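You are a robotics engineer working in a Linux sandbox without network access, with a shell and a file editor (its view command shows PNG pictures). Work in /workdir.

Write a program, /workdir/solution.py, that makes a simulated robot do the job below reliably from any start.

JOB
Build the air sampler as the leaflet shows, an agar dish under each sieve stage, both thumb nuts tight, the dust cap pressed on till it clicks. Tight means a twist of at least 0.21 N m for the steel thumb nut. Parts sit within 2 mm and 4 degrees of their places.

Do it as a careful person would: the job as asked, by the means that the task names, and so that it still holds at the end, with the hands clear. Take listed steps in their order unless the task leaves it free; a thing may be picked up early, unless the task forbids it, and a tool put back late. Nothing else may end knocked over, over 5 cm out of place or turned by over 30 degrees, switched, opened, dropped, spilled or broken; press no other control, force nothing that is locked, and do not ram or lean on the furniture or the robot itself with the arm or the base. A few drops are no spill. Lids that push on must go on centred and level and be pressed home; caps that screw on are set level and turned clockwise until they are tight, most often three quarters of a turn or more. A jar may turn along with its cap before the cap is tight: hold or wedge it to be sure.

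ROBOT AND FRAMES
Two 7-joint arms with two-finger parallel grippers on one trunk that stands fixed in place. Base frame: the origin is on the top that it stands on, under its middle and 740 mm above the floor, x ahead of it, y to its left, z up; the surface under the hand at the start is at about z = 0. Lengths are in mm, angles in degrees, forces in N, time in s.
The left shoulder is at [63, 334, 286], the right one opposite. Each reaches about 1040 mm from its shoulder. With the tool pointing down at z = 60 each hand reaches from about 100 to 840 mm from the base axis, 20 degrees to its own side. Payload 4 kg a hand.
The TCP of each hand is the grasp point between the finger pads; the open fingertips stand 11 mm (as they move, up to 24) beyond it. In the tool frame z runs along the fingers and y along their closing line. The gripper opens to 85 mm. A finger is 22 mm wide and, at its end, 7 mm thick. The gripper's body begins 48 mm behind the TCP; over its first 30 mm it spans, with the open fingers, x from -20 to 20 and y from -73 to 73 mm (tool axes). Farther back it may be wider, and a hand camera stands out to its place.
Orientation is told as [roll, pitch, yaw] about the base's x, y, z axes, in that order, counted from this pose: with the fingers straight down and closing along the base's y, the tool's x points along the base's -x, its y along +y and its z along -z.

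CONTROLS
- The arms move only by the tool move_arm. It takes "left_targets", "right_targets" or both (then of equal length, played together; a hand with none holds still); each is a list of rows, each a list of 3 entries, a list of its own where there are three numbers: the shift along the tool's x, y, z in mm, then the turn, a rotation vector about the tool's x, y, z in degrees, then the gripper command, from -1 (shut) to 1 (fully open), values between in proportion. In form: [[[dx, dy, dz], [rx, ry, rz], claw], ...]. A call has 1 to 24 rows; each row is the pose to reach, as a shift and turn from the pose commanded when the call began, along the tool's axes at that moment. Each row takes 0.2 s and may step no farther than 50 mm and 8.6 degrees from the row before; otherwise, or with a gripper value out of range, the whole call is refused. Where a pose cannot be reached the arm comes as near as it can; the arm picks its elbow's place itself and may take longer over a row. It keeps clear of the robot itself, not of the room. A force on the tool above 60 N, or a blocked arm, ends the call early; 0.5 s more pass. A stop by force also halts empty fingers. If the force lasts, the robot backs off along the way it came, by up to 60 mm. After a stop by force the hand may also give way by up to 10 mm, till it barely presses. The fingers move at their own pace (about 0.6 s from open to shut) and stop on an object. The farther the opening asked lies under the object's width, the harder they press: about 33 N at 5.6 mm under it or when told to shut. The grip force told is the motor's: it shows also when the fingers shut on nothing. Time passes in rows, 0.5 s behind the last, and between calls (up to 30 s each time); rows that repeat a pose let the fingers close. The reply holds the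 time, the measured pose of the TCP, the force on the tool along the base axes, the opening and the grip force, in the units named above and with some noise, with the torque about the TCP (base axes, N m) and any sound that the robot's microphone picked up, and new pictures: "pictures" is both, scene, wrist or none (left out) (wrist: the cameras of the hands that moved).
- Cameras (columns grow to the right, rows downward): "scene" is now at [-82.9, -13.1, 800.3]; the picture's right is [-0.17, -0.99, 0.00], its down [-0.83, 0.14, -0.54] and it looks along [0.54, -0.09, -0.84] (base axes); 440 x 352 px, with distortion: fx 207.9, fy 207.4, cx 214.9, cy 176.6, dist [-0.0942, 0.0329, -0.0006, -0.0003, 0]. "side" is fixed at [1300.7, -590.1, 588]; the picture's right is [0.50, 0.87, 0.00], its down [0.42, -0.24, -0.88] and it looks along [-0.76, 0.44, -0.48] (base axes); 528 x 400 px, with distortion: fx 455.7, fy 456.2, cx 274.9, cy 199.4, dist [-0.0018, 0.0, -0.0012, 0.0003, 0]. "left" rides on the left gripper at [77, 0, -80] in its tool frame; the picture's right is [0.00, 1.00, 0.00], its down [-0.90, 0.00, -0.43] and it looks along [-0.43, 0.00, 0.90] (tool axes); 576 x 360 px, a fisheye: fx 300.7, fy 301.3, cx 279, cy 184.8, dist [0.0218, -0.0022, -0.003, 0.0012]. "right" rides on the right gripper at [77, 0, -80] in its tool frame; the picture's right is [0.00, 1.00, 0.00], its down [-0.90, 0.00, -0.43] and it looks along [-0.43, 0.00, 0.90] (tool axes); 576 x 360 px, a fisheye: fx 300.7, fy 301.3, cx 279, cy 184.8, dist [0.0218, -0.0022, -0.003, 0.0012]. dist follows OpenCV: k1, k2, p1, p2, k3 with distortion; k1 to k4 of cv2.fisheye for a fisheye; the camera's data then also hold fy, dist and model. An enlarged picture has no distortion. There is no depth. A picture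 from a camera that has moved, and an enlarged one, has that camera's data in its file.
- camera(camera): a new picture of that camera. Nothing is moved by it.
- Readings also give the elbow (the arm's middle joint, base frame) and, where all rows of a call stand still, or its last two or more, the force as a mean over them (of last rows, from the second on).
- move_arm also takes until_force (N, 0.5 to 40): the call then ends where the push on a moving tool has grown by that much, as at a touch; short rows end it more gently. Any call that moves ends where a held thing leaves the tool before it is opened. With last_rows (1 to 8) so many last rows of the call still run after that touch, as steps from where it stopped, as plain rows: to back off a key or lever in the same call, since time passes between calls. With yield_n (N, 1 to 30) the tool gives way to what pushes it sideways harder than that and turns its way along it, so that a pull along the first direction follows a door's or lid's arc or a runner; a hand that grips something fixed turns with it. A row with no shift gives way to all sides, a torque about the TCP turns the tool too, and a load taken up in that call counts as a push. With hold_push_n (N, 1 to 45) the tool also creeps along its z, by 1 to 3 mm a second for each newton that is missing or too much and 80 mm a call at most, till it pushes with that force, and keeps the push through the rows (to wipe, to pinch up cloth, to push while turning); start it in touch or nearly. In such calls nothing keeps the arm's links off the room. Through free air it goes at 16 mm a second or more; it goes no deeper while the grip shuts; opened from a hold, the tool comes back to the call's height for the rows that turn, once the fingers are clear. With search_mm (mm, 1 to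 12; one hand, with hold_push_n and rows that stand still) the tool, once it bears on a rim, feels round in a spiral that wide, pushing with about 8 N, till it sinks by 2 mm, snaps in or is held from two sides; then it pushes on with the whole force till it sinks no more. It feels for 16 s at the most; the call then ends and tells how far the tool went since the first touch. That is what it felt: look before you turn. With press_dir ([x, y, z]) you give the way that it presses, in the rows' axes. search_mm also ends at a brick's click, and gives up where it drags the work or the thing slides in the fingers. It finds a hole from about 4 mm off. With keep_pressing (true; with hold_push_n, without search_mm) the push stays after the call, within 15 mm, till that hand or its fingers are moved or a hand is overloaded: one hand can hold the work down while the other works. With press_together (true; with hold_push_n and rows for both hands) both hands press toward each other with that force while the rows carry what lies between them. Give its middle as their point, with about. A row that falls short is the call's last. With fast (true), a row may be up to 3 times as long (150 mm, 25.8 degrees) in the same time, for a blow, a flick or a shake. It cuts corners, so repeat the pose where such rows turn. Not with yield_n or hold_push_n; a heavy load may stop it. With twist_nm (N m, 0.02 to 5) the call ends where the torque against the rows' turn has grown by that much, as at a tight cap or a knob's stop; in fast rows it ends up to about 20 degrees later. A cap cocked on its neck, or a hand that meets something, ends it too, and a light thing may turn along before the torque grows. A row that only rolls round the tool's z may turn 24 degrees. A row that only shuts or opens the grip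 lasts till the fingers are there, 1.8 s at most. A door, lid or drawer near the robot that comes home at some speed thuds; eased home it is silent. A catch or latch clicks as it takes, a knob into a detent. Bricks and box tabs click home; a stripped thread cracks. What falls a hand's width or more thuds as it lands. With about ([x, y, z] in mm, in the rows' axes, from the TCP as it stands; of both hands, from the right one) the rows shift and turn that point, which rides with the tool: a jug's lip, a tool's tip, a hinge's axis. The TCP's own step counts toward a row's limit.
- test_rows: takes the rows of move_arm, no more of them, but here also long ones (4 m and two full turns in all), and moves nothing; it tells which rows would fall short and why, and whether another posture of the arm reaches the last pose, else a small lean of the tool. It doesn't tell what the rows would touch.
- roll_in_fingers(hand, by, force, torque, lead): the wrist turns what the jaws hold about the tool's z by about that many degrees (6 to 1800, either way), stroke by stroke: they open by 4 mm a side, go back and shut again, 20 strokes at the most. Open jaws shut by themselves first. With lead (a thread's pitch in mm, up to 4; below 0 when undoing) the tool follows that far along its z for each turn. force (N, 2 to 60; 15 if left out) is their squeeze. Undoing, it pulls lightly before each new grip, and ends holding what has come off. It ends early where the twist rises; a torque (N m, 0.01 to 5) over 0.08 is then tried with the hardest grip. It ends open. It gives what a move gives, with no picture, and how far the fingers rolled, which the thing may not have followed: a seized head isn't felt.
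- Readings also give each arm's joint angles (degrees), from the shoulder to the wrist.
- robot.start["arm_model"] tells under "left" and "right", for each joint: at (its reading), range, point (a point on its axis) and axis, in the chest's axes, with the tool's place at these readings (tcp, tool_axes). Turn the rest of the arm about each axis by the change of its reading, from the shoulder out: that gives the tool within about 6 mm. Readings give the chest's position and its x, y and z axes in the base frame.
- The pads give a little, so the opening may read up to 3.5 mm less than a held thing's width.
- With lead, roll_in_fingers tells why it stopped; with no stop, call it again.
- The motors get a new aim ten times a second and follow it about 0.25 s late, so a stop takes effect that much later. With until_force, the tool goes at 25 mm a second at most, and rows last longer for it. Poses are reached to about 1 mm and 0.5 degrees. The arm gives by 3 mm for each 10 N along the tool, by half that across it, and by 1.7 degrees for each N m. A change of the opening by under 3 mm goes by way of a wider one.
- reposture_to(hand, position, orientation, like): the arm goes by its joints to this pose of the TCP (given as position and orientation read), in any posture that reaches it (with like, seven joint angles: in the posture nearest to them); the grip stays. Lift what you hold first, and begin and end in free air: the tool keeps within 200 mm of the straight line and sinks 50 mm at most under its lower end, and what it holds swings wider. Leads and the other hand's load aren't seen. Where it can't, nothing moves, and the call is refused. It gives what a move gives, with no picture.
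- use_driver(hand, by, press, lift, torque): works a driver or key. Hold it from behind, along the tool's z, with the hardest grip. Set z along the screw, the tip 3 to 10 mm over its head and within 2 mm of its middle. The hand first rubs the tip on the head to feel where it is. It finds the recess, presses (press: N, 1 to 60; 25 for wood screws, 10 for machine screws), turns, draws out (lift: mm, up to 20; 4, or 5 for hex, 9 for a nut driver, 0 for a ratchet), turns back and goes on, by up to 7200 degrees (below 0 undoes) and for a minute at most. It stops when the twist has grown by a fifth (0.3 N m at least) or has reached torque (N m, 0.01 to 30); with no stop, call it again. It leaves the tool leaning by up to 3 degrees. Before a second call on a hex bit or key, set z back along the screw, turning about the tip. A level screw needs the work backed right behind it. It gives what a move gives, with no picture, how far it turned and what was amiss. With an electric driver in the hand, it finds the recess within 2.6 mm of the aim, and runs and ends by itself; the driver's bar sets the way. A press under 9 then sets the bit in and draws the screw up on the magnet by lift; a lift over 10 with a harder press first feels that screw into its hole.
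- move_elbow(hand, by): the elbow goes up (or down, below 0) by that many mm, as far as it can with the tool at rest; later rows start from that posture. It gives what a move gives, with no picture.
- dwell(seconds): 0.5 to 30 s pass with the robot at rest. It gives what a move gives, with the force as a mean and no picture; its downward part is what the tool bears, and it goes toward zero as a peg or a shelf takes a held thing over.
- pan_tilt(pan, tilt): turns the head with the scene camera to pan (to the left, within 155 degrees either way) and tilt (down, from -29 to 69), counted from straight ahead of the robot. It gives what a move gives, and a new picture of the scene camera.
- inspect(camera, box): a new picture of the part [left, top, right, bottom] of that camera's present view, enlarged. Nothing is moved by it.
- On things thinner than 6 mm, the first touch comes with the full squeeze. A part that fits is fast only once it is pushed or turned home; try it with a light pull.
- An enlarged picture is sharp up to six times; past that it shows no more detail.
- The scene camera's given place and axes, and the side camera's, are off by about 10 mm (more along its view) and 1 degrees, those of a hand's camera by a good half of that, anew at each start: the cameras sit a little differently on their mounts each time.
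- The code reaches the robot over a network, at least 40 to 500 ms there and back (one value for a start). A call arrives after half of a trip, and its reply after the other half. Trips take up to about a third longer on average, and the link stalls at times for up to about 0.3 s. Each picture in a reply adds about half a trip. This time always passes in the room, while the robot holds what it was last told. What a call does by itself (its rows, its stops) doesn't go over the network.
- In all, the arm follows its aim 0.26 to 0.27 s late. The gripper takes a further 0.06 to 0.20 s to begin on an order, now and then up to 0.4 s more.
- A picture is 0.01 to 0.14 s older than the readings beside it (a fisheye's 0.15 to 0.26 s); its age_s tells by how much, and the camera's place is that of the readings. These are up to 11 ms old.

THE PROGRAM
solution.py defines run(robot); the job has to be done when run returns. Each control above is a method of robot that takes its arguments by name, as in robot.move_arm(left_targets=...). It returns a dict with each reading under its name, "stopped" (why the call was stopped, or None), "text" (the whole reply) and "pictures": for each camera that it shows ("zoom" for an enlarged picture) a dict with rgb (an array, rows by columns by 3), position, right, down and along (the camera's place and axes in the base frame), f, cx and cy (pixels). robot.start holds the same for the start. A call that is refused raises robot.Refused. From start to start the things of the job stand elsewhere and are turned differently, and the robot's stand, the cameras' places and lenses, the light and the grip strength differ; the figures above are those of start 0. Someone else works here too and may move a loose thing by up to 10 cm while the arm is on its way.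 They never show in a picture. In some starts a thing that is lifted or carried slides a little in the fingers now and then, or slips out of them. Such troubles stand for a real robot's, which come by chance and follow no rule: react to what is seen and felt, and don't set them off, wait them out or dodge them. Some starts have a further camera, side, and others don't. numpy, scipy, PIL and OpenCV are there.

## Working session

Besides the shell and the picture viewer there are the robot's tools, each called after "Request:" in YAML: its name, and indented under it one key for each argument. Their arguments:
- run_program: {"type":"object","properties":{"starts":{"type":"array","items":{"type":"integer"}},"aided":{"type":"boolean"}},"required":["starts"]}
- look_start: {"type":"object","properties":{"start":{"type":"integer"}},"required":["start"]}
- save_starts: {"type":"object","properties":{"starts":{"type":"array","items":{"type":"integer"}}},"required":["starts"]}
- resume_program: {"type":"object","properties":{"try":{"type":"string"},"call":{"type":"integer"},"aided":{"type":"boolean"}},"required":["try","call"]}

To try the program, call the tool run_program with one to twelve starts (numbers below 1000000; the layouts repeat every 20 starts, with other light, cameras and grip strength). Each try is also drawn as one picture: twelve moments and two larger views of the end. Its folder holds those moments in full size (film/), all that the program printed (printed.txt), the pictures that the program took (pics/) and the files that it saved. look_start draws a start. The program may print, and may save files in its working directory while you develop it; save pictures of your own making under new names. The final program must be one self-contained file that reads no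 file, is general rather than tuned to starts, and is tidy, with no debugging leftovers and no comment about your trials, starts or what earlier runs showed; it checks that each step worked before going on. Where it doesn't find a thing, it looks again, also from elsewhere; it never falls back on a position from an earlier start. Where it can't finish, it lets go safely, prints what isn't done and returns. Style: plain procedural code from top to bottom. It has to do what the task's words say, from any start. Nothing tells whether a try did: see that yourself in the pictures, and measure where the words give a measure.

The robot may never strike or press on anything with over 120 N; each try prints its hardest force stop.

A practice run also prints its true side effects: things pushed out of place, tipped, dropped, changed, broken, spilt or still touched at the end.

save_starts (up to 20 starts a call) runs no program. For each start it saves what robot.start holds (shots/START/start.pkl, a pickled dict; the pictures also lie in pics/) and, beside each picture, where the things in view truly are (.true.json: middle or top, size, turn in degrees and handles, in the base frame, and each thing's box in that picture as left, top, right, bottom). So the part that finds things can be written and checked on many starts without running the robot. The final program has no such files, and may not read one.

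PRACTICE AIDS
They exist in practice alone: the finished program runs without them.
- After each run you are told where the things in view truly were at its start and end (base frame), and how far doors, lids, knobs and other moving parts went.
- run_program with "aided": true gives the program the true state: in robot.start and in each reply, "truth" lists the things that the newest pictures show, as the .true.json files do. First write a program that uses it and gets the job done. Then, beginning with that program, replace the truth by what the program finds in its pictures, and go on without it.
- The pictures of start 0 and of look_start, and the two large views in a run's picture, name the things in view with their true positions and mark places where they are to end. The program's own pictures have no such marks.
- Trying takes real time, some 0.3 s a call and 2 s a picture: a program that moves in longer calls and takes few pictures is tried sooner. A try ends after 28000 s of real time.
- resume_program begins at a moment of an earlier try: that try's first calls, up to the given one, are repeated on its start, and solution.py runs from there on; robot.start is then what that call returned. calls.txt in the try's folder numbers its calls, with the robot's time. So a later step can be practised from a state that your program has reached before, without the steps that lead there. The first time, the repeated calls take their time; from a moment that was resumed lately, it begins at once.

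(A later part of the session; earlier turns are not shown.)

```bash
cd /workdir/dev; cat src/30_move.py src/40_see.py
```

```text
# ---------------------------------------------------------------- moving

def note(reply):
    S.reading.update({key: value for key, value in reply.items() if key != "pictures"})
    return reply


def measured(hand):
    """The TCP and the tool's axes as last read."""
    turn = Rotation.from_euler("xyz", S.reading[hand + "_orientation"], degrees=True)
    return np.array(S.reading[hand + "_position"], float), turn.as_matrix() @ TOOL_DOWN


def measured_pose(hand):
    position, axes = measured(hand)
    heading = bearing(axes[:, 1]) + 90
    lean = np.degrees(np.arctan2(axes[:, 2] @ compass(heading), -axes[2, 2]))
    return np.r_[position, heading, lean]


def take_aim_from_reading(hand):
    """After a stop the commanded pose is unknown: the measured one stands in for it."""
    S.aim[hand] = measured_pose(hand)
    S.aim_axes[hand] = measured(hand)[1]


def check_hold(hand, reply):
    held = S.held[hand]
    if held is not None and reply[hand + "_gripper_width"] < KINDS[held.part.kind].width - 5:
        raise Lost(f"the {held.part.name} has slipped out of the fingers")


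def follow(hand, poses, opening=None, **options):
    """Plays the poses as rows. Gives the last reply; a stop leaves the remaining rows out."""
    if opening is not None:
        S.opening[hand] = float(np.clip(opening, 0, 85))
    poses, claw = list(poses), S.opening[hand] / 42.5 - 1
    while True:
        rows, origin, axes = [], S.aim[hand][:3], S.aim_axes[hand]
        while poses and len(rows) < 24:
            turn = Rotation.from_matrix(axes.T @ tool_axes(poses[0])).as_rotvec(degrees=True)
            if np.linalg.norm(turn) > 160:
                break
            S.aim[hand] = np.array(poses.pop(0))
            rows.append([(axes.T @ (S.aim[hand][:3] - origin)).tolist(), turn.tolist(), claw])
        S.aim_axes[hand] = tool_axes(S.aim[hand])
        reply = note(S.robot.move_arm(**{hand + "_targets": rows}, **options))
        if reply["stopped"]:
            take_aim_from_reading(hand)
        check_hold(hand, reply)
        if reply["stopped"] or not poses:
            return reply


def paced(curve, speed=45.0):
    """Rows along a finely sampled curve of poses, easing in and out."""
    steps = np.diff(curve, axis=0)
    effort = np.maximum(np.linalg.norm(steps[:, :3], axis=1) / speed, np.hypot(steps[:, 3], steps[:, 4]) / 7.8)
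    length = np.r_[0, np.cumsum(effort + 1e-9)]
    pace = np.ones(int(np.ceil(length[-1])) + 1)
    pace[[0, -1]] = 0.5
    marks = np.cumsum(pace) / pace.sum() * length[-1]
    return np.stack([np.interp(marks, length, values) for values in curve.T], -1)


def line(start, end, speed=45.0):
    end = np.r_[end[:3], start[3] + wrap(end[3] - start[3]), end[4]]
    return paced(np.linspace(start, end, 2), speed)


def glide(hand, pose, opening=None, speed=45.0, rest=1):
    """Straight to a pose through free air, and to rest there."""
    reply = follow(hand, list(line(S.aim[hand], pose, speed)) + [pose] * rest, opening)
    if reply["stopped"]:
        raise Setback(f"the {hand} arm was stopped: {reply['stopped']}")


def settle(hand, pose):
    """Glides to a pose and trims out what the reading shows to be left over."""
    glide(hand, pose, speed=10.0, rest=2)
    for _ in range(2):
        error = measured_pose(hand) - pose
        if np.linalg.norm(error[:2]) < 0.3 and np.abs(np.r_[error[2] / 2, wrap(error[3]), error[4]]).max() < 0.4:
            break
        take_aim_from_reading(hand)
        glide(hand, pose, rest=2)


def feel_along(hand, pose, force, speed=5.0):
    """Straight to a pose, ending early at a touch. Tells whether it touched."""
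    return bool(follow(hand, line(S.aim[hand], pose, speed), until_force=force)["stopped"])


def set_fingers(hand, opening):
    return follow(hand, [S.aim[hand]] * 3, opening)


def routes(hand, goal):
    """Ways to the goal that rise, swing about the shoulder and sink; the short, low ones first."""
    start, end = to_polar(hand, S.aim[hand]), to_polar(hand, goal)
    floor = max(start[2], end[2])
    heights = [floor] + [z for z in (110, 150, 200, 240, 280, 330, 390) if z > floor + 15]
    options = []
    for height in heights:
        first, last = np.r_[start[:2], height, start[3:]], np.r_[end[:2], height, end[3:]]
        vias = [[], [np.r_[first[:3], last[3:]]], [np.r_[last[:3], first[3:]]],
                [np.r_[first[:3], 0, first[4]], np.r_[last[:3], 0, last[4]]]]
        for radius in (170, 270, 420, 560):
            vias.append([np.r_[radius, (first[1:] + last[1:]) / 2]])
            for heading in (first[3], last[3], 0.0):
                vias.append([np.r_[radius, first[1:3], heading, first[4]], np.r_[radius, last[1:3], heading, last[4]]])
        for via in vias:
            corners = [start, first, *via, last, end]
            legs = [paced(from_polar(hand, np.linspace(a, b, 16)))
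                    for a, b in zip(corners, corners[1:]) if np.abs(a - b).max() > 1e-6]
            path = np.vstack(legs + [goal])
            options.append((len(path) + 0.04 * height, path))
    return [path for _, path in sorted(options, key=lambda option: option[0])]


def plan_route(hand, goal, opening, skip=()):
    things, held = obstacles(hand, skip), S.held[hand]
    ends = np.array([S.aim[hand], goal])
    end_gaps = clearance(hand, ends, opening, things, held)
    for path in routes(hand, goal):
        from_ends = np.linalg.norm(path[:, None, :2] - ends[:, :2], axis=2)
        turned = np.abs(wrap(path[:, None, 3] - ends[:, 3]))
        wanted = np.minimum(22.0, (end_gaps - 3 + 0.1 * from_ends + 0.2 * turned).min(1))
        if not (posture(hand, path).passable | (from_ends[:, 0] + turned[:, 0] < 20)).all():
            continue
        between = (path[1:] + path[:-1]) / 2
        between[:, 3] = path[:-1, 3] + wrap(np.diff(path[:, 3])) / 2
        checks = [(path[::3], wanted[::3]), (path, wanted), (between, np.minimum(wanted[1:], wanted[:-1]))]
        if all((clearance(hand, poses, opening, things, held) >= least).all() for poses, least in checks):
            return path
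    return None


def reposture(hand, pose):
    """Goes to a pose by the joints, with the elbow up."""
    orientation = Rotation.from_matrix(tool_axes(pose) @ TOOL_DOWN).as_euler("xyz", degrees=True)
    reply = note(S.robot.reposture_to(hand=hand, position=pose[:3].tolist(), orientation=orientation.tolist(),
                                      like=posture(hand, pose).joints.tolist()))
    S.aim[hand], S.aim_axes[hand] = np.array(pose), tool_axes(pose)
    if reply["stopped"]:
        take_aim_from_reading(hand)
        raise Setback(f"the {hand} arm was stopped: {reply['stopped']}")


def raise_elbow(hand):
    """The arm lets its elbow drift sideways; the planning counts on it being up."""
    wanted = posture(hand, S.aim[hand]).elbow
    if np.linalg.norm(wanted - S.reading[hand + "_elbow"]) > 110:
        note(S.robot.move_elbow(hand=hand, by=float(max(wanted[2] - S.reading[hand + "_elbow"][2], 10.0))))


def travel(hand, goal, opening=None, skip=()):
    """Takes the hand to a pose round all that is known to be in the way."""
    if opening is None:
        opening = S.opening[hand]
    held = S.held[hand]
    width = KINDS[held.part.kind].width if held else max(opening, S.opening[hand])
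    path = plan_route(hand, goal, width, skip)
    if path is None:
        raise Blocked(f"no clear way for the {hand} hand")
    reply = follow(hand, list(path) + [goal], opening)
    if reply["stopped"]:
        raise Setback(f"the {hand} arm was stopped: {reply['stopped']}")
    if np.linalg.norm(measured(hand)[0] - goal[:3]) > 6:
        take_aim_from_reading(hand)
        raise Setback(f"the {hand} hand fell short of its goal")
    raise_elbow(hand)


def rest_pose(hand):
    swing = SIDE[hand] * (50.0 if outer_side_open(hand) else -14.0)
    return from_polar(hand, np.array([290.0, swing, 420.0, 0.0, 0.0]))


def park(hand):
    if np.linalg.norm(S.aim[hand][:3] - rest_pose(hand)[:3]) > 5:
        travel(hand, rest_pose(hand))


def viewpoints(hand, target, ranges, leans=(-15, 0, 12, 25, 40, 55)):
    """Poses that have the target near the middle of the hand camera's picture."""
    grid = np.stack(np.meshgrid(np.arange(0.0, 360, 15), leans, ranges), -1).reshape(-1, 3)
    poses = np.c_[np.zeros((len(grid), 3)), grid[:, :2]]
    slant = np.radians(grid[:, 1:2] - CAMERA_PITCH + 4)
    sight = compass(grid[:, 0]) * np.sin(slant) - UP[:3] * np.cos(slant)
    poses[:, :3] = target[:3] - grid[:, 2:] * sight - tool_axes(poses) @ CAMERA_IN_TOOL
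    arm = posture(hand, poses)
    keep = arm.good & (arm.turned < 135) & (np.abs(arm.joints[:, 5]) < 100)
    return poses[keep], np.degrees(np.abs(slant[keep, 0])), grid[keep, 2]


def go_and_view(hand, target, ranges, wish=None):
    """Moves to a clear viewpoint of the target, steep and near by unless a wish says otherwise."""
    poses, slants, spans = viewpoints(hand, target, ranges)
    if not len(poses):
        return False
    here = to_polar(hand, S.aim[hand])
    turns = np.array([abs(to_polar(hand, pose)[3] - here[3]) for pose in poses])
    costs = slants + 0.08 * spans + 0.1 * turns + 0.03 * np.linalg.norm(poses[:, :3] - S.aim[hand][:3], axis=1)
    if wish is not None:
        costs = wish(poses, spans)
    things, tries = obstacles(hand), 0
    for pose in poses[np.argsort(costs)]:
        if clearance(hand, pose[None], 85.0, things)[0] < 24:
            continue
        try:
            travel(hand, pose, 85.0)
            return True
        except Setback:
            tries += 1
            if tries == 4:
                break
    return False


# ---------------------------------------------------------------- pictures

def enlarge(camera, box):
    """A pinhole picture of a part of a camera's view."""
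    picture = S.robot.inspect(camera=camera, box=[int(value) for value in box])["pictures"]["zoom"]
    left, _, right = np.linalg.svd(np.array([picture["right"], picture["down"], picture["along"]], float).T)
    return SimpleNamespace(camera=camera, rgb=np.asarray(picture["rgb"], np.float32), f=picture["f"],
                           position=np.array(picture["position"], float), axes=left @ right,
                           middle=np.array([picture["cx"], picture["cy"]]))


def zoom(hand, target, radius):
    """An enlarged picture of what lies within the radius round the target."""
    lens = S.robot.start["pictures"][hand]
    position, axes = measured(hand)
    looking = axes @ rotation([0, -CAMERA_PITCH, 0]) @ rotation([0, 0, 90])
    raw = SimpleNamespace(camera=hand, position=position + axes @ CAMERA_IN_TOOL, axes=looking, f=1.0, middle=0.0)
    slope = project(raw, target[:3])
    steepness = max(np.linalg.norm(slope), 1e-6)
    middle = np.array([lens["cx"], lens["cy"]]) + lens["f"] * np.arctan(steepness) * slope / steepness
    half = max(36.0, lens["f"] * np.arctan(radius / np.linalg.norm(target[:3] - raw.position)))
    size = np.array(lens["rgb"].shape[1::-1])
    low, high = np.clip(middle - half, 0, size), np.clip(middle + half, 0, size)
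    if (high - low).min() < 24:
        raise Setback(f"the {hand} camera does not face its target")
    view = enlarge(hand, (*low, *high))
    view.tool, view.opening = (position, axes), S.reading[hand + "_gripper_width"]
    return view


def eye(view, mount=None):
    """The camera's place, corrected for how it sits on its mount."""
    return view.position + view.axes @ (S.mount[view.camera] if mount is None else mount)[:3]


def project(view, points, mount=None):
    """Pixels of points. A mount holds the camera's shift, its turn and its lens's error in percent."""
    mount = S.mount[view.camera] if mount is None else mount
    local = (points - eye(view, mount)) @ (view.axes @ rotation(mount[3:6]))
    slope = local[..., :2] / np.maximum(local[..., 2:], 1.0)
    steepness = np.linalg.norm(slope, axis=-1, keepdims=True) + 1e-9
    angle = np.minimum(np.arctan(steepness) * (1 + mount[6] / 100), 1.5)
    return view.middle + view.f * slope * np.tan(angle) / steepness


def inside(view, pixels, margin=2.0):
    return ((pixels >= margin) & (pixels < np.array(view.rgb.shape[1::-1]) - 1 - margin)).all(-1)


def sample(image, pixels):
    spots = pixels.reshape(-1, pixels.shape[-2] if pixels.ndim > 1 else 1, 2).astype(np.float32)
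    values = cv2.remap(image, spots, None, cv2.INTER_LINEAR, borderMode=cv2.BORDER_REPLICATE)
    return values.reshape(*pixels.shape[:-1], -1)


def pixels_per_mm(view, point):
    return view.f / ((point[:3] - view.position) @ view.axes[:, 2])


def top_view(view, image, centre, half, step):
    """The level plane through the centre as seen in the image, and which of it is in view."""
    ticks = np.arange(-half, half + step / 2, step)
    xs, ys = np.meshgrid(centre[0] + ticks[::8], centre[1] + ticks[::8])
    coarse = project(view, np.stack([xs, ys, np.full_like(xs, centre[2])], -1)).astype(np.float32)
    shrink = np.array([[0.125, 0, 0], [0, 0.125, 0]])
    pixels = cv2.warpAffine(coarse, shrink, (len(ticks),) * 2, flags=cv2.INTER_LINEAR | cv2.WARP_INVERSE_MAP,
                            borderValue=(-1e4, -1e4))
    return cv2.remap(image, pixels, None, cv2.INTER_LINEAR, borderMode=cv2.BORDER_REPLICATE), inside(view, pixels)


def edge_field(image, faint):
    """Edges as doubled-angle vectors, of about length 1 where they are clear, whatever their sign."""
    gx, gy = (cv2.Sobel(image, cv2.CV_32F, *order, scale=0.125) for order in ((1, 0), (0, 1)))
    xx, yy, xy = (gx * gx).mean(-1), (gy * gy).mean(-1), (gx * gy).mean(-1)
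    around = cv2.dilate(xx + yy, np.ones((3, 3)))
    return np.stack([xx - yy, 2 * xy], -1) / (around + faint ** 2)[..., None]


def hue_and_saturation(view, rgb):
    """With the light's colour taken out; the bench, which fills most of a picture, is bluish grey."""
    light = np.median(view.rgb[::8, ::8].reshape(-1, 3), axis=0) / BENCH_TINT
    hue, saturation = [], []
    for colour in (rgb / (light / light.max()), rgb):
        hsv = cv2.cvtColor(colour.astype(np.float32).reshape(-1, 1, 3), cv2.COLOR_RGB2HSV).reshape(rgb.shape)
        hue.append(hsv[..., 0])
        saturation.append(hsv[..., 1])
    return hue[0], np.minimum(*saturation)


# ---------------------------------------------------------------- outlines of the things

def ring(radius, z, centre=(0.0, 0.0), foot=False, gap=1.5):
    """A circular edge as rows of point, tangent and the side from which it can be seen."""
    out = compass(np.linspace(0, 360, max(int(2 * np.pi * radius / gap), 32), endpoint=False))
    return np.hstack([[*centre, z] + radius * out, np.cross(UP[:3], out), out if foot else 0 * out + UP[:3]])


def rectangle(half_length, half_width, z, gap=2.0):
    corners = np.array([[1, 1, 0], [-1, 1, 0], [-1, -1, 0], [1, -1, 0]]) * [half_length, half_width, 0] + [0, 0, z]
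    sides = []
    for start, end in zip(corners, np.roll(corners, -1, 0)):
        length = np.linalg.norm(end - start)
        points = np.linspace(start, end, int(length / gap))[1:-1]
        sides.append(np.hstack([points, np.tile(np.r_[(end - start) / length, UP[:3]], (len(points), 1))]))
    return np.vstack(sides)


def spigot_rings(top):
    return [(18.1, top - 0.8), (19.2, top), (22.2, top), (23.0, top - 0.8)]


# Circles round a thing's axis, as radius and height: those on its top, then the one at its foot.
RINGS = {
    "dish": ([(16.6, 13.0), (17.6, 13.0)], 17.5),
    "stage": (spigot_rings(26.0) + [(26.6, 21.0)], 27.0),
    "cone": ([(14.1, 30.0), (5.6, 56.0), (7.5, 56.0)], 27.0),
    "yoke": ([(9.0, 10.0)], None),
    "nut": ([(13.3, 15.0), (4.5, 15.0)], 14.0),
    "cap": ([(11.5, 16.0)], 11.8),
    "base": ([], None),
    "seat": (spigot_rings(SEAT_Z + SPIGOT), None),
}
OBLONGS = {"yoke": (82.0, 17.0, 10.0), "base": (*PLATE_HALF, PLATE_TOP)}
OTHER_EDGES = {
    "yoke": [rectangle(*OBLONGS["yoke"])] + [ring(5.0, 10.0, (x, 0)) for x in (-ROD_OFFSET, ROD_OFFSET)],
    "base": [rectangle(*OBLONGS["base"])],
}
OUTLINES = {kind: np.vstack([ring(*circle) for circle in top] + ([ring(foot, 0.0, foot=True)] if foot else [])
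                            + OTHER_EDGES.get(kind, [])) for kind, (top, foot) in RINGS.items()}


def placed(points, place):
    return place[:3] + points @ place_axes(place).T


def behind_fingers(view, points):
    position, axes = view.tool
    rays = (points + np.linspace(0, 0.9, 19)[:, None, None] * (eye(view) - points) - position) @ axes
    beside = np.abs(rays[..., 1]) - view.opening / 2
    return ((np.abs(rays[..., 0]) < 13) & (beside > -1) & (beside < 18) & (rays[..., 2] < fingertip(view.opening) + 1)).any(0)


def outline_in(view, outline, place):
    """The edge points that face the view and lie in it: in the thing's frame, as pixels, and their normals."""
    axes = place_axes(place)
    points = placed(outline[:, :3], place)
    pixels = project(view, points)
    along = project(view, points + 0.1 * outline[:, 3:6] @ axes.T) - pixels
    normals = along[:, ::-1] * [1, -1] / (np.linalg.norm(along, axis=1, keepdims=True) + 1e-9)
    sight = eye(view) - points
    facing = (sight * (outline[:, 6:] @ axes.T)).sum(1) > 0.05 * np.linalg.norm(sight, axis=1)
    shown = facing & inside(view, pixels)
    return outline[shown, :3], pixels[shown], normals[shown], shown.sum() / max(facing.sum(), 1)


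def edges_of(view, point):
    """The view's edge field, at a blur that suits how large the point's surroundings appear."""
    blur = round(max(0.6, 0.3 * pixels_per_mm(view, point)), 1)
    cache = view.__dict__.setdefault("edges", {})
    if blur not in cache:
        cache[blur] = edge_field(cv2.GaussianBlur(view.rgb, (0, 0), blur), FAINT_EDGE / (0.4 + blur))
    return cache[blur]


def support(view, kind, place):
    """How well the picture's edges bear out a thing at a place, from 0 to about 1."""
    _, pixels, normals, share = outline_in(view, OUTLINES[kind], place)
    if share < 0.5:
        return 0.0
    doubled = np.c_[normals[:, 0] ** 2 - normals[:, 1] ** 2, 2 * normals[:, 0] * normals[:, 1]]
    slack = np.array([-0.5, 0, 0.5])[:, None, None] * max(pixels_per_mm(view, place), 2.0)
    agreement = (sample(edges_of(view, place), pixels + slack * normals) * doubled).sum(-1).max(0)
    return agreement.mean() * np.sqrt(share)


def edge_matches(view, outline, place, window):
    """For the outline's points, the nearest clear edge within the window (mm) along their normals."""
    points, pixels, normals, _ = outline_in(view, outline, place)
    if len(points) < 8:
        return SimpleNamespace(view=view, points=points, normals=normals, weights=np.zeros(len(points)), pixels=pixels)
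    scale = pixels_per_mm(view, place)
    offsets = np.arange(-8, 9) * max(window * scale, 2.0) / 7
    smooth = cv2.GaussianBlur(view.rgb, (0, 0), max(0.6, 0.1 * scale))
    spots = pixels[:, None] + offsets[:, None] * normals[:, None]
    aside = 0.25 * scale * (normals[:, ::-1] * [1, -1])[:, None]
    rise = sum(sample(smooth, spots + step * aside + 0.5 * normals[:, None])
               - sample(smooth, spots + step * aside - 0.5 * normals[:, None]) for step in (-1, 0, 1)) / 3
    strength = np.sqrt((rise ** 2).mean(-1)) * scale
    before, middle, after = strength[:, :-2], strength[:, 1:-1], strength[:, 2:]
    merit = (middle > before) * (middle >= after) * np.sqrt(middle) * np.exp(-1.5 * (offsets[1:-1] / offsets[-2]) ** 2)
    rows, best = np.arange(len(points)), merit.argmax(1)
    before, middle, after = before[rows, best], middle[rows, best], after[rows, best]
    shift = offsets[best + 1] + 0.5 * (offsets[1] - offsets[0]) * (after - before) / np.maximum(2 * middle - before - after, 1e-6)
    keep = (merit[rows, best] > 0) & ~behind_fingers(view, placed(points, place))
    weights = middle / np.hypot(middle, 4 * FAINT_EDGE) / scale
    return SimpleNamespace(view=view, points=points[keep], normals=normals[keep], weights=weights[keep],
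                           pixels=(pixels + shift[:, None] * normals)[keep])


def misfit(match, place, mount=None):
    """How far the outline lies from its matched edges, in mm, eased for strays and scaled for least squares."""
    gaps = ((project(match.view, placed(match.points, place), mount) - match.pixels) * match.normals).sum(1)
    gaps = gaps * match.weights / EDGE_ERROR
    return np.sign(gaps) * np.sqrt(np.log1p(gaps ** 2) * 20 / max(len(gaps), 20))


def refine(view, kind, place, spread, windows=(1.2, 0.7, 0.45), expected=None):
    """The place that best fits the view's edges. The spread tells how far each figure may be from the expected."""
    expected, spread = place if expected is None else expected, np.array(spread, float)
    free = spread > 0
    place = np.array(place, float)
    for window in windows:
        match = edge_matches(view, OUTLINES[kind], place, window)

        def residuals(values):
            place[free] = values
            return np.r_[misfit(match, place), (values - expected[free]) / spread[free]]

        place[free] = least_squares(residuals, place[free], method="lm", max_nfev=80).x
    return place


# ---------------------------------------------------------------- finding things

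def likely_places(view, kind, centre, half, count):
    """The places near the centre where the edges on the thing's top fit best, by trying them all."""
    oblong = kind in OBLONGS
    outline = rectangle(*OBLONGS[kind], 1.0) if oblong else np.vstack([ring(*circle, gap=0.5) for circle in RINGS[kind][0]])
    step = max(1.5, half / 150) if oblong else max(0.5, half / 320)
    reach = int(np.linalg.norm(outline[:, :2], axis=1).max() / step) + 3
    size = 8 * step * np.ceil((half + (110 if oblong else 30)) / step / 8)
    fields = view.__dict__.setdefault("planes", {})
    for z in np.unique(outline[:, 2].round()):
        if (z, size, *centre[:3]) not in fields:
            smooth = cv2.GaussianBlur(view.rgb, (0, 0), max(0.3, 0.5 * step * pixels_per_mm(view, centre)))
            image, seen = top_view(view, smooth, centre[:3] + [0, 0, z], size, step)
            fields[z, size, *centre[:3]] = edge_field(image, FAINT_EDGE * min(step, 1.0)) * seen[..., None]
    yaws, totals = np.arange(0, 180, 2.5) if oblong else [0.0], []
    for yaw in yaws:
        turned, total = rotation([0, 0, yaw]), 0.0
        cells = np.round(outline[:, :3] @ turned.T / step).astype(int) + reach
        doubled = 2 * np.radians(bearing(outline[:, 3:6]) + yaw + 90)
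        for z in np.unique(outline[:, 2].round()):
            level = outline[:, 2].round() == z
            for layer, wave in enumerate((np.cos, np.sin)):
                kernel = np.zeros((2 * reach + 1,) * 2)
                np.add.at(kernel, (cells[level, 1], cells[level, 0]), wave(doubled[level]) / len(outline))
                total = total + cv2.filter2D(fields[z, size, *centre[:3]][..., layer], -1, kernel)
        totals.append(cv2.GaussianBlur(total, (0, 0), 0.7))
    total, best = np.max(totals, 0), np.argmax(totals, 0)
    peaks = np.argwhere((total == cv2.dilate(total, np.ones((int(15 / step),) * 2))) & (total > 0.1))
    peaks = [(i, j) for i, j in peaks[np.argsort(-total[tuple(peaks.T)])] if np.abs(np.array([i, j]) * step - size).max() <= half]
    return [place_at(centre[0] + j * step - size, centre[1] + i * step - size, centre[2], yaws[best[i, j]])
            for i, j in peaks[:count]]


def colour_at(view, place, radius, z):
    """The median colour on a circle round the thing's axis."""
    return np.median(sample(view.rgb, project(view, placed(ring(radius, z)[:, :3], place))), axis=0)


def name_by_looks(view, kind, place):
    """The name of the thing, if its colours suit the kind."""
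    if kind == "stage":
        hue, saturation = hue_and_saturation(view, colour_at(view, place, 20.7, 26))
        name = min(STAGE_HUES, key=lambda colour: abs(wrap(hue - STAGE_HUES[colour])))
        return name if saturation > 0.22 else None
    radius, z = {"dish": (11, 10), "cone": (22, 20), "yoke": (13, 10), "nut": (9, 15), "cap": (8, 16), "base": (40, 8), "seat": (10, 30)}[kind]
    face, bench = colour_at(view, place, radius, z), np.median(view.rgb[::8, ::8])
    hue, saturation = hue_and_saturation(view, face)
    if kind == "dish":
        suits = saturation > 0.12 and 20 < hue < 75 and hue_and_saturation(view, colour_at(view, place, 22, 13))[1] < 0.7 * saturation
    elif kind == "yoke":
        suits = face.mean() < 0.75 * bench
    elif kind == "cap":
        suits = saturation < 0.15 and min(face.mean(), colour_at(view, place, 2, z).mean()) > 1.1 * bench
    elif kind == "base":
        suits = saturation < 0.3
    else:
        suits = max(saturation, hue_and_saturation(view, colour_at(view, place, *RINGS[kind][0][0]))[1]) < 0.3
    return kind if suits else None


def sightings(view, kind, centre, half, count=8):
    """The things of one kind that the view shows near the centre."""
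    found = []
    for place in likely_places(view, kind, centre, half, count):
        name = name_by_looks(view, kind, place)
        if name is not None:
            if kind in OBLONGS:
                place = refine(view, kind, place, (2, 2, 0, 2, 0, 0), (2.5, 1.5))
            found.append(SimpleNamespace(kind=kind, name=name, place=place, view=view, score=support(view, kind, place)))
    return found


def leaflet_in(view):
    """How well the leaflet's coloured drawings fit the view at best, and the middle of its lower edge there."""
    step, half, slope = 6.0, 1056.0, np.radians(LEAFLET_SLOPE)
    hue, saturation = hue_and_saturation(view, view.rgb)
    paper = np.clip(5 * (view.rgb[..., 0] / np.percentile(view.rgb[..., 0], 35) - 1.25), 0, 1) * (saturation < 0.25)
    layers = []
    for colour, _, up in LEAFLET_SPOTS:
        ink = np.exp(-(wrap(hue - STAGE_HUES[colour]) / (25 if colour in COLOURS[:2] else 14)) ** 2)
        ink = ink * np.clip(5 * saturation - 1.2, 0, 1)
        image, seen = top_view(view, np.dstack([ink, paper]).astype(np.float32), UP[:3] * up * np.sin(slope), half, step)
        ink, around = (cv2.GaussianBlur(image[..., i] * seen, (0, 0), blur / step) for i, blur in enumerate((12, 25)))
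        layers.append(np.sqrt(np.minimum(ink, 0.4)) * np.minimum(3 * around, 1))
    best = (0.0, None)
    for yaw in np.arange(0, 360, 2.5):
        total = 0.0
        for layer, (_, along, up) in zip(layers, LEAFLET_SPOTS):
            dx, dy, _ = (along * compass(yaw) + up * np.cos(slope) * compass(yaw + 90)) / step
            total = total + cv2.warpAffine(layer, np.array([[1, 0, -dx], [0, 1, -dy]]), layer.shape) / len(layers)
        _, score, _, (i, j) = cv2.minMaxLoc(total)
        if score > best[0]:
            best = (score, place_at(i * step - half, j * step - half, yaw=yaw))
    return best
```

```bash
cd /workdir/dev; cat src/50_stock.py src/60_handle.py src/90_run.py
```

```text
# ---------------------------------------------------------------- taking stock

def use(hand):
    """Gets the other arm out of this one's way."""
    for other in HANDS:
        if other != hand:
            park(other)


def hidden(view, point, things):
    sight = eye(view) - point
    ray = point + np.arange(2.0, min(np.linalg.norm(sight) - 60, 300), 4.0)[:, None] * sight / np.linalg.norm(sight)
    return distances(ray, np.array(things)).min() < 0


def top_of(thing):
    return placed(UP[:3] * KINDS[thing.kind].height, thing.place)


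def loose_parts():
    return [part for part in S.parts if not part.fitted]


def parts_in(view, centre, half):
    """The parts that the view shows on the bench; of two claims on one spot the stronger stands."""
    fixed = obstacles(view.camera, loose_parts())
    claims = [seen for kind in KINDS for seen in sightings(view, kind, centre, half, 3 if kind == "yoke" else 7)
              if seen.score > KINDS[kind].least and not hidden(view, top_of(seen), fixed)]
    kept = []
    for seen in sorted(claims, key=lambda claim: KINDS[claim.kind].least - claim.score):
        if not any(hidden(view, top_of(seen), part_obstacles(other)) or hidden(view, top_of(other), part_obstacles(seen))
                   for other in kept):
            kept.append(seen)
    return kept


def take_stock(hand, centre, radius):
    """Takes a picture round the centre and brings the list of loose parts up to date with it."""
    centre = np.r_[centre[:2], 0.0]
    view = zoom(hand, centre, radius)
    seen, unseen = parts_in(view, centre, radius), loose_parts()
    for sighting in seen:
        known = [part for part in unseen if np.linalg.norm(part.place[:2] - sighting.place[:2]) < 18]
        part = next((part for part in known if part.kind == sighting.kind), None)
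        if part is None:
            part = SimpleNamespace(kind=sighting.kind, fitted=False, failures=0)
            S.parts.append(part)
        part.name, part.place = sighting.name, sighting.place
        unseen = [other for other in unseen if other is not part]
        S.bench.append(part.place[:2])
    for part in unseen:
        top = top_of(part)
        in_view = (np.abs(top - centre)[:2].max() < radius - 5 and inside(view, project(view, top), 50)
                   and not behind_fingers(view, top[None])[0] and not hidden(view, top, obstacles(hand, [part])))
        if in_view and support(view, part.kind, part.place) < 0.7 * KINDS[part.kind].least:
            forget(part)


def forget(part):
    S.parts = [other for other in S.parts if other is not part]


def missing():
    names = [part.name for part in S.parts]
    return [name for name in sorted(set(STEPS)) if names.count(name) < STEPS.count(name)]


def bench_spots(hand, around, shift=0.0):
    """The middles of the pictures that cover this hand's side of the bench, the nearest first."""
    spots = [np.array([x + shift, SIDE[hand] * (y + shift), 0.0]) for x in (40, 360, 680, 980) for y in (90, 400)]
    return sorted(spots, key=lambda spot: np.linalg.norm(spot[:2] - around[:2]))


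def find_leaflet():
    height, width = np.shape(S.robot.start["pictures"]["scene"]["rgb"])[:2]
    best = (0.0, None)
    for pan, tilt in ((0, 69), (0, 45), (50, 60), (-50, 60), (140, 69), (-140, 69)):
        note(S.robot.pan_tilt(pan=pan, tilt=tilt))
        best = max(best, leaflet_in(enlarge("scene", (0, 0, width, height))), key=lambda found: found[0])
        if best[0] > 0.25:
            break
    if best[0] < 0.15:
        raise Setback("the leaflet is nowhere to be seen")
    S.leaflet = best[1]


def look_closer_at_leaflet(hand):
    middle = S.leaflet[:3] + 80 * compass(S.leaflet[3] + 90) + 160 * UP[:3]
    if np.linalg.norm(middle - S.base[:3]) < 420 and middle[0] > 0 and go_and_view(hand, middle, (380, 460)):
        score, place = leaflet_in(zoom(hand, middle, 260))
        if score > 0.25 and np.linalg.norm(place[:2] - S.leaflet[:2]) < 60:
            S.leaflet = place


def base_in(view, centre, half):
    found = [seen for seen in sightings(view, "base", centre, half, 3) if seen.score > 0.45]
    return max(found, key=lambda seen: seen.score).place if found else None


def find_base():
    for shift in (0.0, -150.0):
        for hand in reversed(HANDS):
            use(hand)
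            for spot in bench_spots(hand, np.array([380.0, 0.0]), shift):
                if go_and_view(hand, spot, (480, 600, 720)):
                    S.base = base_in(zoom(hand, spot, 300), spot, 300)
                    if S.base is not None:
                        return
    raise Setback("the sampler's base is nowhere to be seen")


def adjust_camera(hand, matches):
    """Solves for the camera's mount and the base's place from the edges matched in several views."""
    expected = np.r_[np.zeros(7), S.base[:2], 0.0, S.base[3]]
    spread = np.array([8, 8, 8, 1, 1, 1, 1, 30, 30, 0.3, 5])

    def residuals(values):
        gaps = [misfit(match, place_at(*values[7:]), values[:7]) for match in matches]
        return np.concatenate(gaps + [(values - expected) / spread])

    def rough(values):
        return np.sign(residuals(values)) * np.sqrt(np.expm1(np.minimum(residuals(values) ** 2, 50)))

    values = np.r_[S.mount[hand], S.base[:4]]
    for function in (rough, residuals):
        values = least_squares(function, values, x_scale=spread, max_nfev=40).x
    S.mount[hand], S.base = values[:7], place_at(*values[7:])


def calibrate(hand):
    """Finds how the hand's camera sits on its mount, by looking at the base from several sides."""
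    outward, views, matches = bearing(S.base[:3] - SHOULDER[hand]), [], []
    for turn, lean, aside, span in ((-115, 0, 0, 330), (-40, 25, 120, 400), (-40, 25, -120, 400),
                                    (20, 0, 0, 330), (50, 40, 0, 400), (115, 0, 0, 330)):
        def wish(poses, spans):
            return np.abs(wrap(poses[:, 3] - outward - turn)) + 0.7 * np.abs(poses[:, 4] - lean) + 0.2 * spans

        if go_and_view(hand, S.base[:3] + aside * compass(outward + turn + 90), (span, span + 70, span + 140), wish):
            view = zoom(hand, S.base, 135)
            place = base_in(view, S.base, 35)
            if place is not None:
                place = refine(view, "base", place, (3, 3, 8, 1, 1, 1), (2.5, 1.5, 1.0))
                place[3] = S.base[3] + wrap(2 * (place[3] - S.base[3])) / 2
                views.append(view)
                matches.append(edge_matches(view, OUTLINES["base"], place, 1.0))
    if len(views) < 4:
        raise Setback(f"the {hand} camera does not see the base from enough sides")
    adjust_camera(hand, matches)
    S.calibration[hand] = matches


def calibrate_close_up(hand):
    """Adds views of the base's ring from where the parts will be held."""
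    matches = S.calibration[hand]
    for heading in building_headings(hand)[::-1]:
        travel(hand, np.r_[S.base[:2], 72.0, heading, 0.0], 66.0)
        view = zoom(hand, S.base[:3] + (SEAT_Z + SPIGOT) * UP[:3], 42)
        for place in likely_places(view, "seat", S.base, 5, 1):
            place = refine(view, "seat", place + [0, 0, 0, S.base[3], 0, 0], (1, 1, 2, 0, 0, 0))
            matches.append(edge_matches(view, OUTLINES["seat"], place, 0.45))
    adjust_camera(hand, matches)


def search(hand, shift=0.0):
    """Looks over the hand's side of the bench until no part is missing."""
    use(hand)
    if hand not in S.calibration:
        base = S.base
        try:
            calibrate(hand)
        finally:
            S.base = base
    for spot in bench_spots(hand, S.base, shift):
        if missing() and go_and_view(hand, spot, (450, 560, 700)):
            take_stock(hand, spot, 290)


def search_everywhere(name=None):
    """Searches with both hands, and again from elsewhere, until the named part (or every part) is known."""
    for shift in (0.0, -160.0, 80.0):
        for hand in sorted(HANDS, key=lambda hand: hand != S.builder):
            if missing() if name is None else name in missing():
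                try:
                    search(hand, shift)
                except Setback as setback:
                    print(setback)


# ---------------------------------------------------------------- picking up

def backed_off(poses, distance):
    return poses - distance * np.concatenate([tool_axes(poses)[..., 2], 0 * poses[..., :2]], -1)


def grasp_poses(part, headings, lean):
    """Poses with the pads on the part's axis and the fingers' lowest corner at its gripping height."""
    kind, side = KINDS[part.kind], -1 if lean < 0 else 1
    poses = np.c_[np.zeros((len(headings), 3)), headings, np.full(len(headings), lean)]
    axes = tool_axes(poses)
    corner = part.place[:3] + kind.grip * UP[:3] - side * 11 * max(1 - abs(lean) / 45, 0) ** 2 * compass(poses[:, 3])
    poses[:, :3] = corner + side * 11 * axes[..., 0] - fingertip(kind.width) * axes[..., 2]
    return poses


def grasps(hand, part, lean, skew=0):
    """Clear grasps of the part with this lean, the roomiest first. Skew turns the fingers off the yoke's length."""
    kind, things = KINDS[part.kind], obstacles(hand, [part])
    headings = np.arange(0.0, 360, 10)
    if kind.half_length:
        headings = part.place[3] + np.unique([skew, -skew, 180 + skew, 180 - skew])
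    width = kind.width / np.cos(np.radians(skew)) + 22 * np.tan(np.radians(skew))
    found = []
    for pose in grasp_poses(part, headings, lean):
        way = np.array([backed_off(pose, distance) for distance in (0, 20, 45, LOOK_BACK)] + [pose + 45 * UP])
        arm = posture(hand, way)
        if not arm.good.all():
            continue
        for opening in (width + 16, width + 8):
            gap = clearance(hand, way, opening, things).min()
            if gap > 4:
                merit = min(gap, 25) + opening - width - 0.06 * arm.turned[0]
                found.append(SimpleNamespace(hand=hand, pose=pose, opening=opening, skew=skew, merit=merit))
                break
    return sorted(found, key=lambda grasp: -grasp.merit)


def grasp_choices(part):
    """Grasps by preference: upright by the building hand, else leaning as little as may be."""
    skews = (0, 15, 30, 42) if KINDS[part.kind].half_length else (0,)
    options = [(hand, lean, skew) for hand in HANDS for lean in (0, 8, -8, 16, -16, 24, -24, 32, -32, 40, 48, 55) for skew in skews]

    def effort(option):
        hand, lean, skew = option
        return abs(lean) + skew + (0 if hand == S.builder else 10 if outer_side_open(hand) else 200)

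    for hand, lean, skew in sorted(options, key=effort):
        yield from grasps(hand, part, lean, skew)[:3]


def approach(part):
    """Brings a hand to where it looks down its fingers at the part, and gives the grasp."""
    for _, grasp in zip(range(6), grasp_choices(part)):
        if grasp.hand not in S.calibration:
            search(grasp.hand)
        use(grasp.hand)
        try:
            travel(grasp.hand, backed_off(grasp.pose, LOOK_BACK), 85.0)
            return grasp
        except Blocked:
            continue
    raise Setback(f"the {part.name} cannot be reached")


def hold_as_placed(hand, part, place):
    position, axes = measured(hand)
    S.held[hand] = SimpleNamespace(part=part, origin=(place[:3] - position) @ axes, axes=axes.T @ place_axes(place))


def held_place(hand):
    held, (position, axes) = S.held[hand], measured(hand)
    turned = axes @ held.axes
    upright = turned[:, 2]
    return np.r_[position + axes @ held.origin, bearing(turned[:, 0]), np.degrees(np.arcsin([-upright[1], upright[0]]))]


def locate(hand, part, reach):
    """Measures the part's place in a close picture. Tells whether it is within reach of where it was thought."""
    kind = KINDS[part.kind]
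    view = zoom(hand, part.place[:3] + kind.height / 2 * UP[:3], max(kind.radius, kind.half_length, kind.height / 2) + 14)
    found = [seen for seen in sightings(view, part.kind, part.place, reach, 2) if seen.name == part.name]
    places = [refine(view, part.kind, seen.place, (1, 1, 0, 1 if kind.half_length else 0, 0, 0)) for seen in found]
    places = [place for place in places if support(view, part.kind, place) > 0.7 * kind.least]
    if places:
        part.place = max(places, key=lambda place: support(view, part.kind, place))
    return bool(places)


def pick_up(part):
    """Takes the part off the bench and gives the hand that holds it."""
    grasp, kind = approach(part), KINDS[part.kind]
    hand, heading, lean = grasp.hand, grasp.pose[3], grasp.pose[4]
    if part.place[2] == 0:
        take_stock(hand, part.place, 125)
    choices = grasps(hand, part, lean, grasp.skew) if any(other is part for other in S.parts) else []
    choices = [choice for choice in choices if abs(wrap(choice.pose[3] - heading)) < 25]
    if not choices:
        raise Moved(f"the {part.name} is not where it was")
    grasp, yaw = choices[0], part.place[3]
    glide(hand, backed_off(grasp.pose, 34 if part.kind != "cone" else 40), grasp.opening)
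    if not locate(hand, part, 6):
        raise Moved(f"the {part.name} is not where it was")
    heading = grasp.pose[3] + (wrap(2 * (part.place[3] - yaw)) / 2 if kind.half_length else 0)
    pose = grasp_poses(part, [heading], lean)[0]
    settle(hand, backed_off(pose, kind.height - kind.grip + 6))
    if feel_along(hand, pose, 7.0, 3.0):
        raise Setback(f"the fingers met something on the way to the {part.name}")
    width = set_fingers(hand, kind.width - 7)[hand + "_gripper_width"]
    if not -4 < width - kind.width < (12 if grasp.skew else 2):
        raise Setback(f"the fingers closed to {width:.0f} mm on the {part.name}")
    place = part.place + [0, 0, 0, wrap(2 * (heading - part.place[3])) / 2 if kind.half_length else 0, 0, 0]
    hold_as_placed(hand, part, place)
    S.held[hand].origin[1] = 0.0
    forget(part)
    glide(hand, pose + 30 * UP, speed=12.0, rest=0)
    return hand


# ---------------------------------------------------------------- putting down

def look_at_load(hand):
    """Measures how the part sits between the fingers now."""
    part, expected = S.held[hand].part, held_place(hand)
    kind = KINDS[part.kind]
    view = zoom(hand, expected[:3] + kind.height / 2 * UP[:3], max(kind.radius, kind.half_length, kind.height / 2) + 14)
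    spread = (1.0, 1.0, 0.5, 1.0 if kind.half_length else 0, 1.0, 1.0)
    place = refine(view, part.kind, expected, spread)
    hold_as_placed(hand, part, place)


def carry_pose(held, spot, heading):
    """The pose that holds the part upright with its underside at the spot."""
    upright = held.axes[:, 2]
    lean = np.degrees(np.arctan2(upright[0], -upright[2]))
    pose = np.r_[0.0, 0.0, 0.0, heading, lean if abs(lean) > 1.0 else 0.0]
    pose[:3] = spot[:3] - tool_axes(pose) @ held.origin
    return pose


def release(hand, rise):
    """Opens the fingers a little and lifts them off the part."""
    part = S.held[hand].part
    part.place = held_place(hand)
    S.held[hand] = None
    S.parts.append(part)
    set_fingers(hand, S.reading[hand + "_gripper_width"] + 14)
    glide(hand, S.aim[hand] + rise * UP, speed=15.0)
    return part


def free_spots(hand):
    """Poses that put the held part on a free piece of bench where the building hand can take it upright."""
    held, things = S.held[hand], obstacles(hand)
    kind = KINDS[held.part.kind]
    spots = lattice((-100, -600, 0), (900, 600, 0), 25)[:, :3]
    spots = spots[Delaunay(np.array(S.bench)).find_simplex(spots[:, :2]) >= 0]
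    room = distances(spots + 5 * UP[:3], things).min(1) - max(kind.radius, kind.half_length)
    costs = (0.15 * np.abs(np.linalg.norm(spots - SHOULDER[S.builder] * [1, 1, 0], axis=1) - 430)
             + 0.03 * np.linalg.norm(spots - S.aim[hand][:3], axis=1) - np.minimum(room, 55))
    for spot in spots[np.argsort(costs)][np.sort(np.flatnonzero(room[np.argsort(costs)] > 8))][:150]:
        for turn in (0, 30, -30, 60, -60, 90, -90):
            pose = carry_pose(held, spot, bearing(spot - SHOULDER[hand]) + turn)
            way = np.array([pose, pose + 60 * UP])
            if posture(hand, way).good.all() and clearance(hand, way, kind.width + 14, things, held).min() > 10:
                there = SimpleNamespace(kind=held.part.kind, place=place_at(*spot, pose[3]))
                if hand != S.builder or grasps(S.builder, there, 0):
                    yield spot, pose[3]
                    break


def set_aside(hand):
    """Puts the held part down on the bench."""
    for _, (spot, heading) in zip(range(5), free_spots(hand)):
        try:
            travel(hand, carry_pose(S.held[hand], spot + 25 * UP[:3], heading))
        except Blocked:
            continue
        look_at_load(hand)
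        glide(hand, carry_pose(S.held[hand], spot + 6 * UP[:3], heading), speed=10.0, rest=0)
        feel_along(hand, carry_pose(S.held[hand], spot - 4 * UP[:3], heading), 3.0, 1.0)
        part = release(hand, 45)
        part.place = place_at(*part.place[:2], yaw=part.place[3])
        return part
    raise Setback("there is no free spot on the bench")


# ---------------------------------------------------------------- building

def building_headings(hand):
    """The headings in which the hand fits down between the tie rods, the easiest first."""
    headings = S.base[3] + np.array([40.0, -40.0, 140.0, -140.0])
    arms = [posture(hand, np.array([np.r_[S.base[:2], z, heading, 0] for z in (50, 150, 250)])) for heading in headings]
    return [headings[i] for i in np.argsort([arm.turned[0] for arm in arms]) if arms[i].good.all()]


def seat_for(kind):
    """Where the next part of this kind belongs, how far above that it first meets something, and the hand's heading."""
    hand, fitted = S.builder, [part for part in S.parts if part.fitted]
    stages = [part for part in fitted if part.kind == "stage"]
    below = stages[-1].place if stages else S.base
    heading = building_headings(hand)[0]
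    if kind in ("dish", "stage", "cone"):
        centre = below[:2] + np.clip(S.base[:2] - below[:2], -0.2, 0.2)
        return np.r_[centre, SEAT_Z + STAGE_PITCH * len(stages)], 5.0 if kind == "dish" else 13.0, heading
    cone = next(part for part in fitted if part.kind == "cone")
    along = min((S.base[3], S.base[3] + 180), key=lambda turn: posture(hand, np.r_[S.base[:2], 190, turn, 0]).turned)
    if kind == "yoke":
        return np.r_[(cone.place[:2] + S.base[:2]) / 2, COLLAR_Z], 26.0, along
    if kind == "nut":
        rod = rod_places()[sum(part.kind == "nut" for part in fitted)]
        return np.r_[rod[:2], COLLAR_Z + KINDS["yoke"].height], 9.0, bearing(rod - SHOULDER[hand])
    return np.r_[cone.place[:2], cone.place[2] + KINDS["cone"].height - 12], 12.0, heading


def lower_onto(hand, seat, entry, heading, force):
    """Lowers the held part towards its seat, and gives the height above it at which it came to rest."""
    look_at_load(hand)
    pose = carry_pose(S.held[hand], seat, heading)
    settle(hand, pose + (entry + 2.5) * UP)
    feel_along(hand, pose - 1.2 * UP, force, 1.0)
    return held_place(hand)[2] - seat[2]


def put_in_place(hand):
    part = S.held[hand].part
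    seat, entry, heading = seat_for(part.kind)
    travel(hand, carry_pose(S.held[hand], seat + (entry + 12) * UP[:3], heading))
    for turn in (None, 0, 180, 90, 270):
        nudge = 0 if turn is None else 1.2 * compass(heading + turn)
        if lower_onto(hand, seat + nudge, entry, heading, 8.0) < 1.8:
            break
        glide(hand, carry_pose(S.held[hand], seat + (entry + 12) * UP[:3], heading), speed=8.0)
    else:
        raise Setback(f"the {part.name} does not go into its place")
    release(hand, 36)
    part.place[2], part.place[4:] = seat[2], 0.0
    if not locate(hand, part, 4) or np.linalg.norm(part.place[:2] - seat[:2]) > 2:
        raise Setback(f"the {part.name} is not in its place")
    part.fitted = True


def fetch_and_fit(name):
    if name not in [part.name for part in loose_parts()]:
        search_everywhere(name)
    parts = [part for part in loose_parts() if part.name == name]
    if not parts:
        raise Setback(f"no {name} is to be seen")
    part = min(parts, key=lambda part: np.linalg.norm(part.place[:2] - S.base[:2]) + 300 * part.failures)
    hand = pick_up(part)
    if hand != S.builder or S.aim[hand][4] != 0:
        hand = pick_up(set_aside(hand))
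    put_in_place(hand)


def begin(robot):
    S.robot, S.reading = robot, dict(robot.start)
    S.aim, S.aim_axes, S.opening = {}, {}, {hand: 85.0 for hand in HANDS}
    S.held = {hand: None for hand in HANDS}
    S.mount, S.calibration = {camera: np.zeros(7) for camera in (*HANDS, "scene")}, {}
    S.base, S.leaflet, S.parts, S.bench = None, None, [], [(0.0, 0.0)]
    for hand in HANDS:
        take_aim_from_reading(hand)
    for hand in HANDS:
        reposture(hand, rest_pose(hand))


def prepare():
    find_leaflet()
    find_base()
    able = [hand for hand in HANDS if building_headings(hand)]
    if not able:
        raise Setback("neither hand reaches the base")
    S.builder = min(able, key=lambda hand: abs(np.linalg.norm(S.base[:2] - SHOULDER[hand][:2]) - 430)
                    + 300 * (not outer_side_open(hand)))
    S.bench += [S.base[:2], S.leaflet[:2]]
    use(S.builder)
    calibrate(S.builder)
    calibrate_close_up(S.builder)
    look_closer_at_leaflet(S.builder)
    search_everywhere()
```

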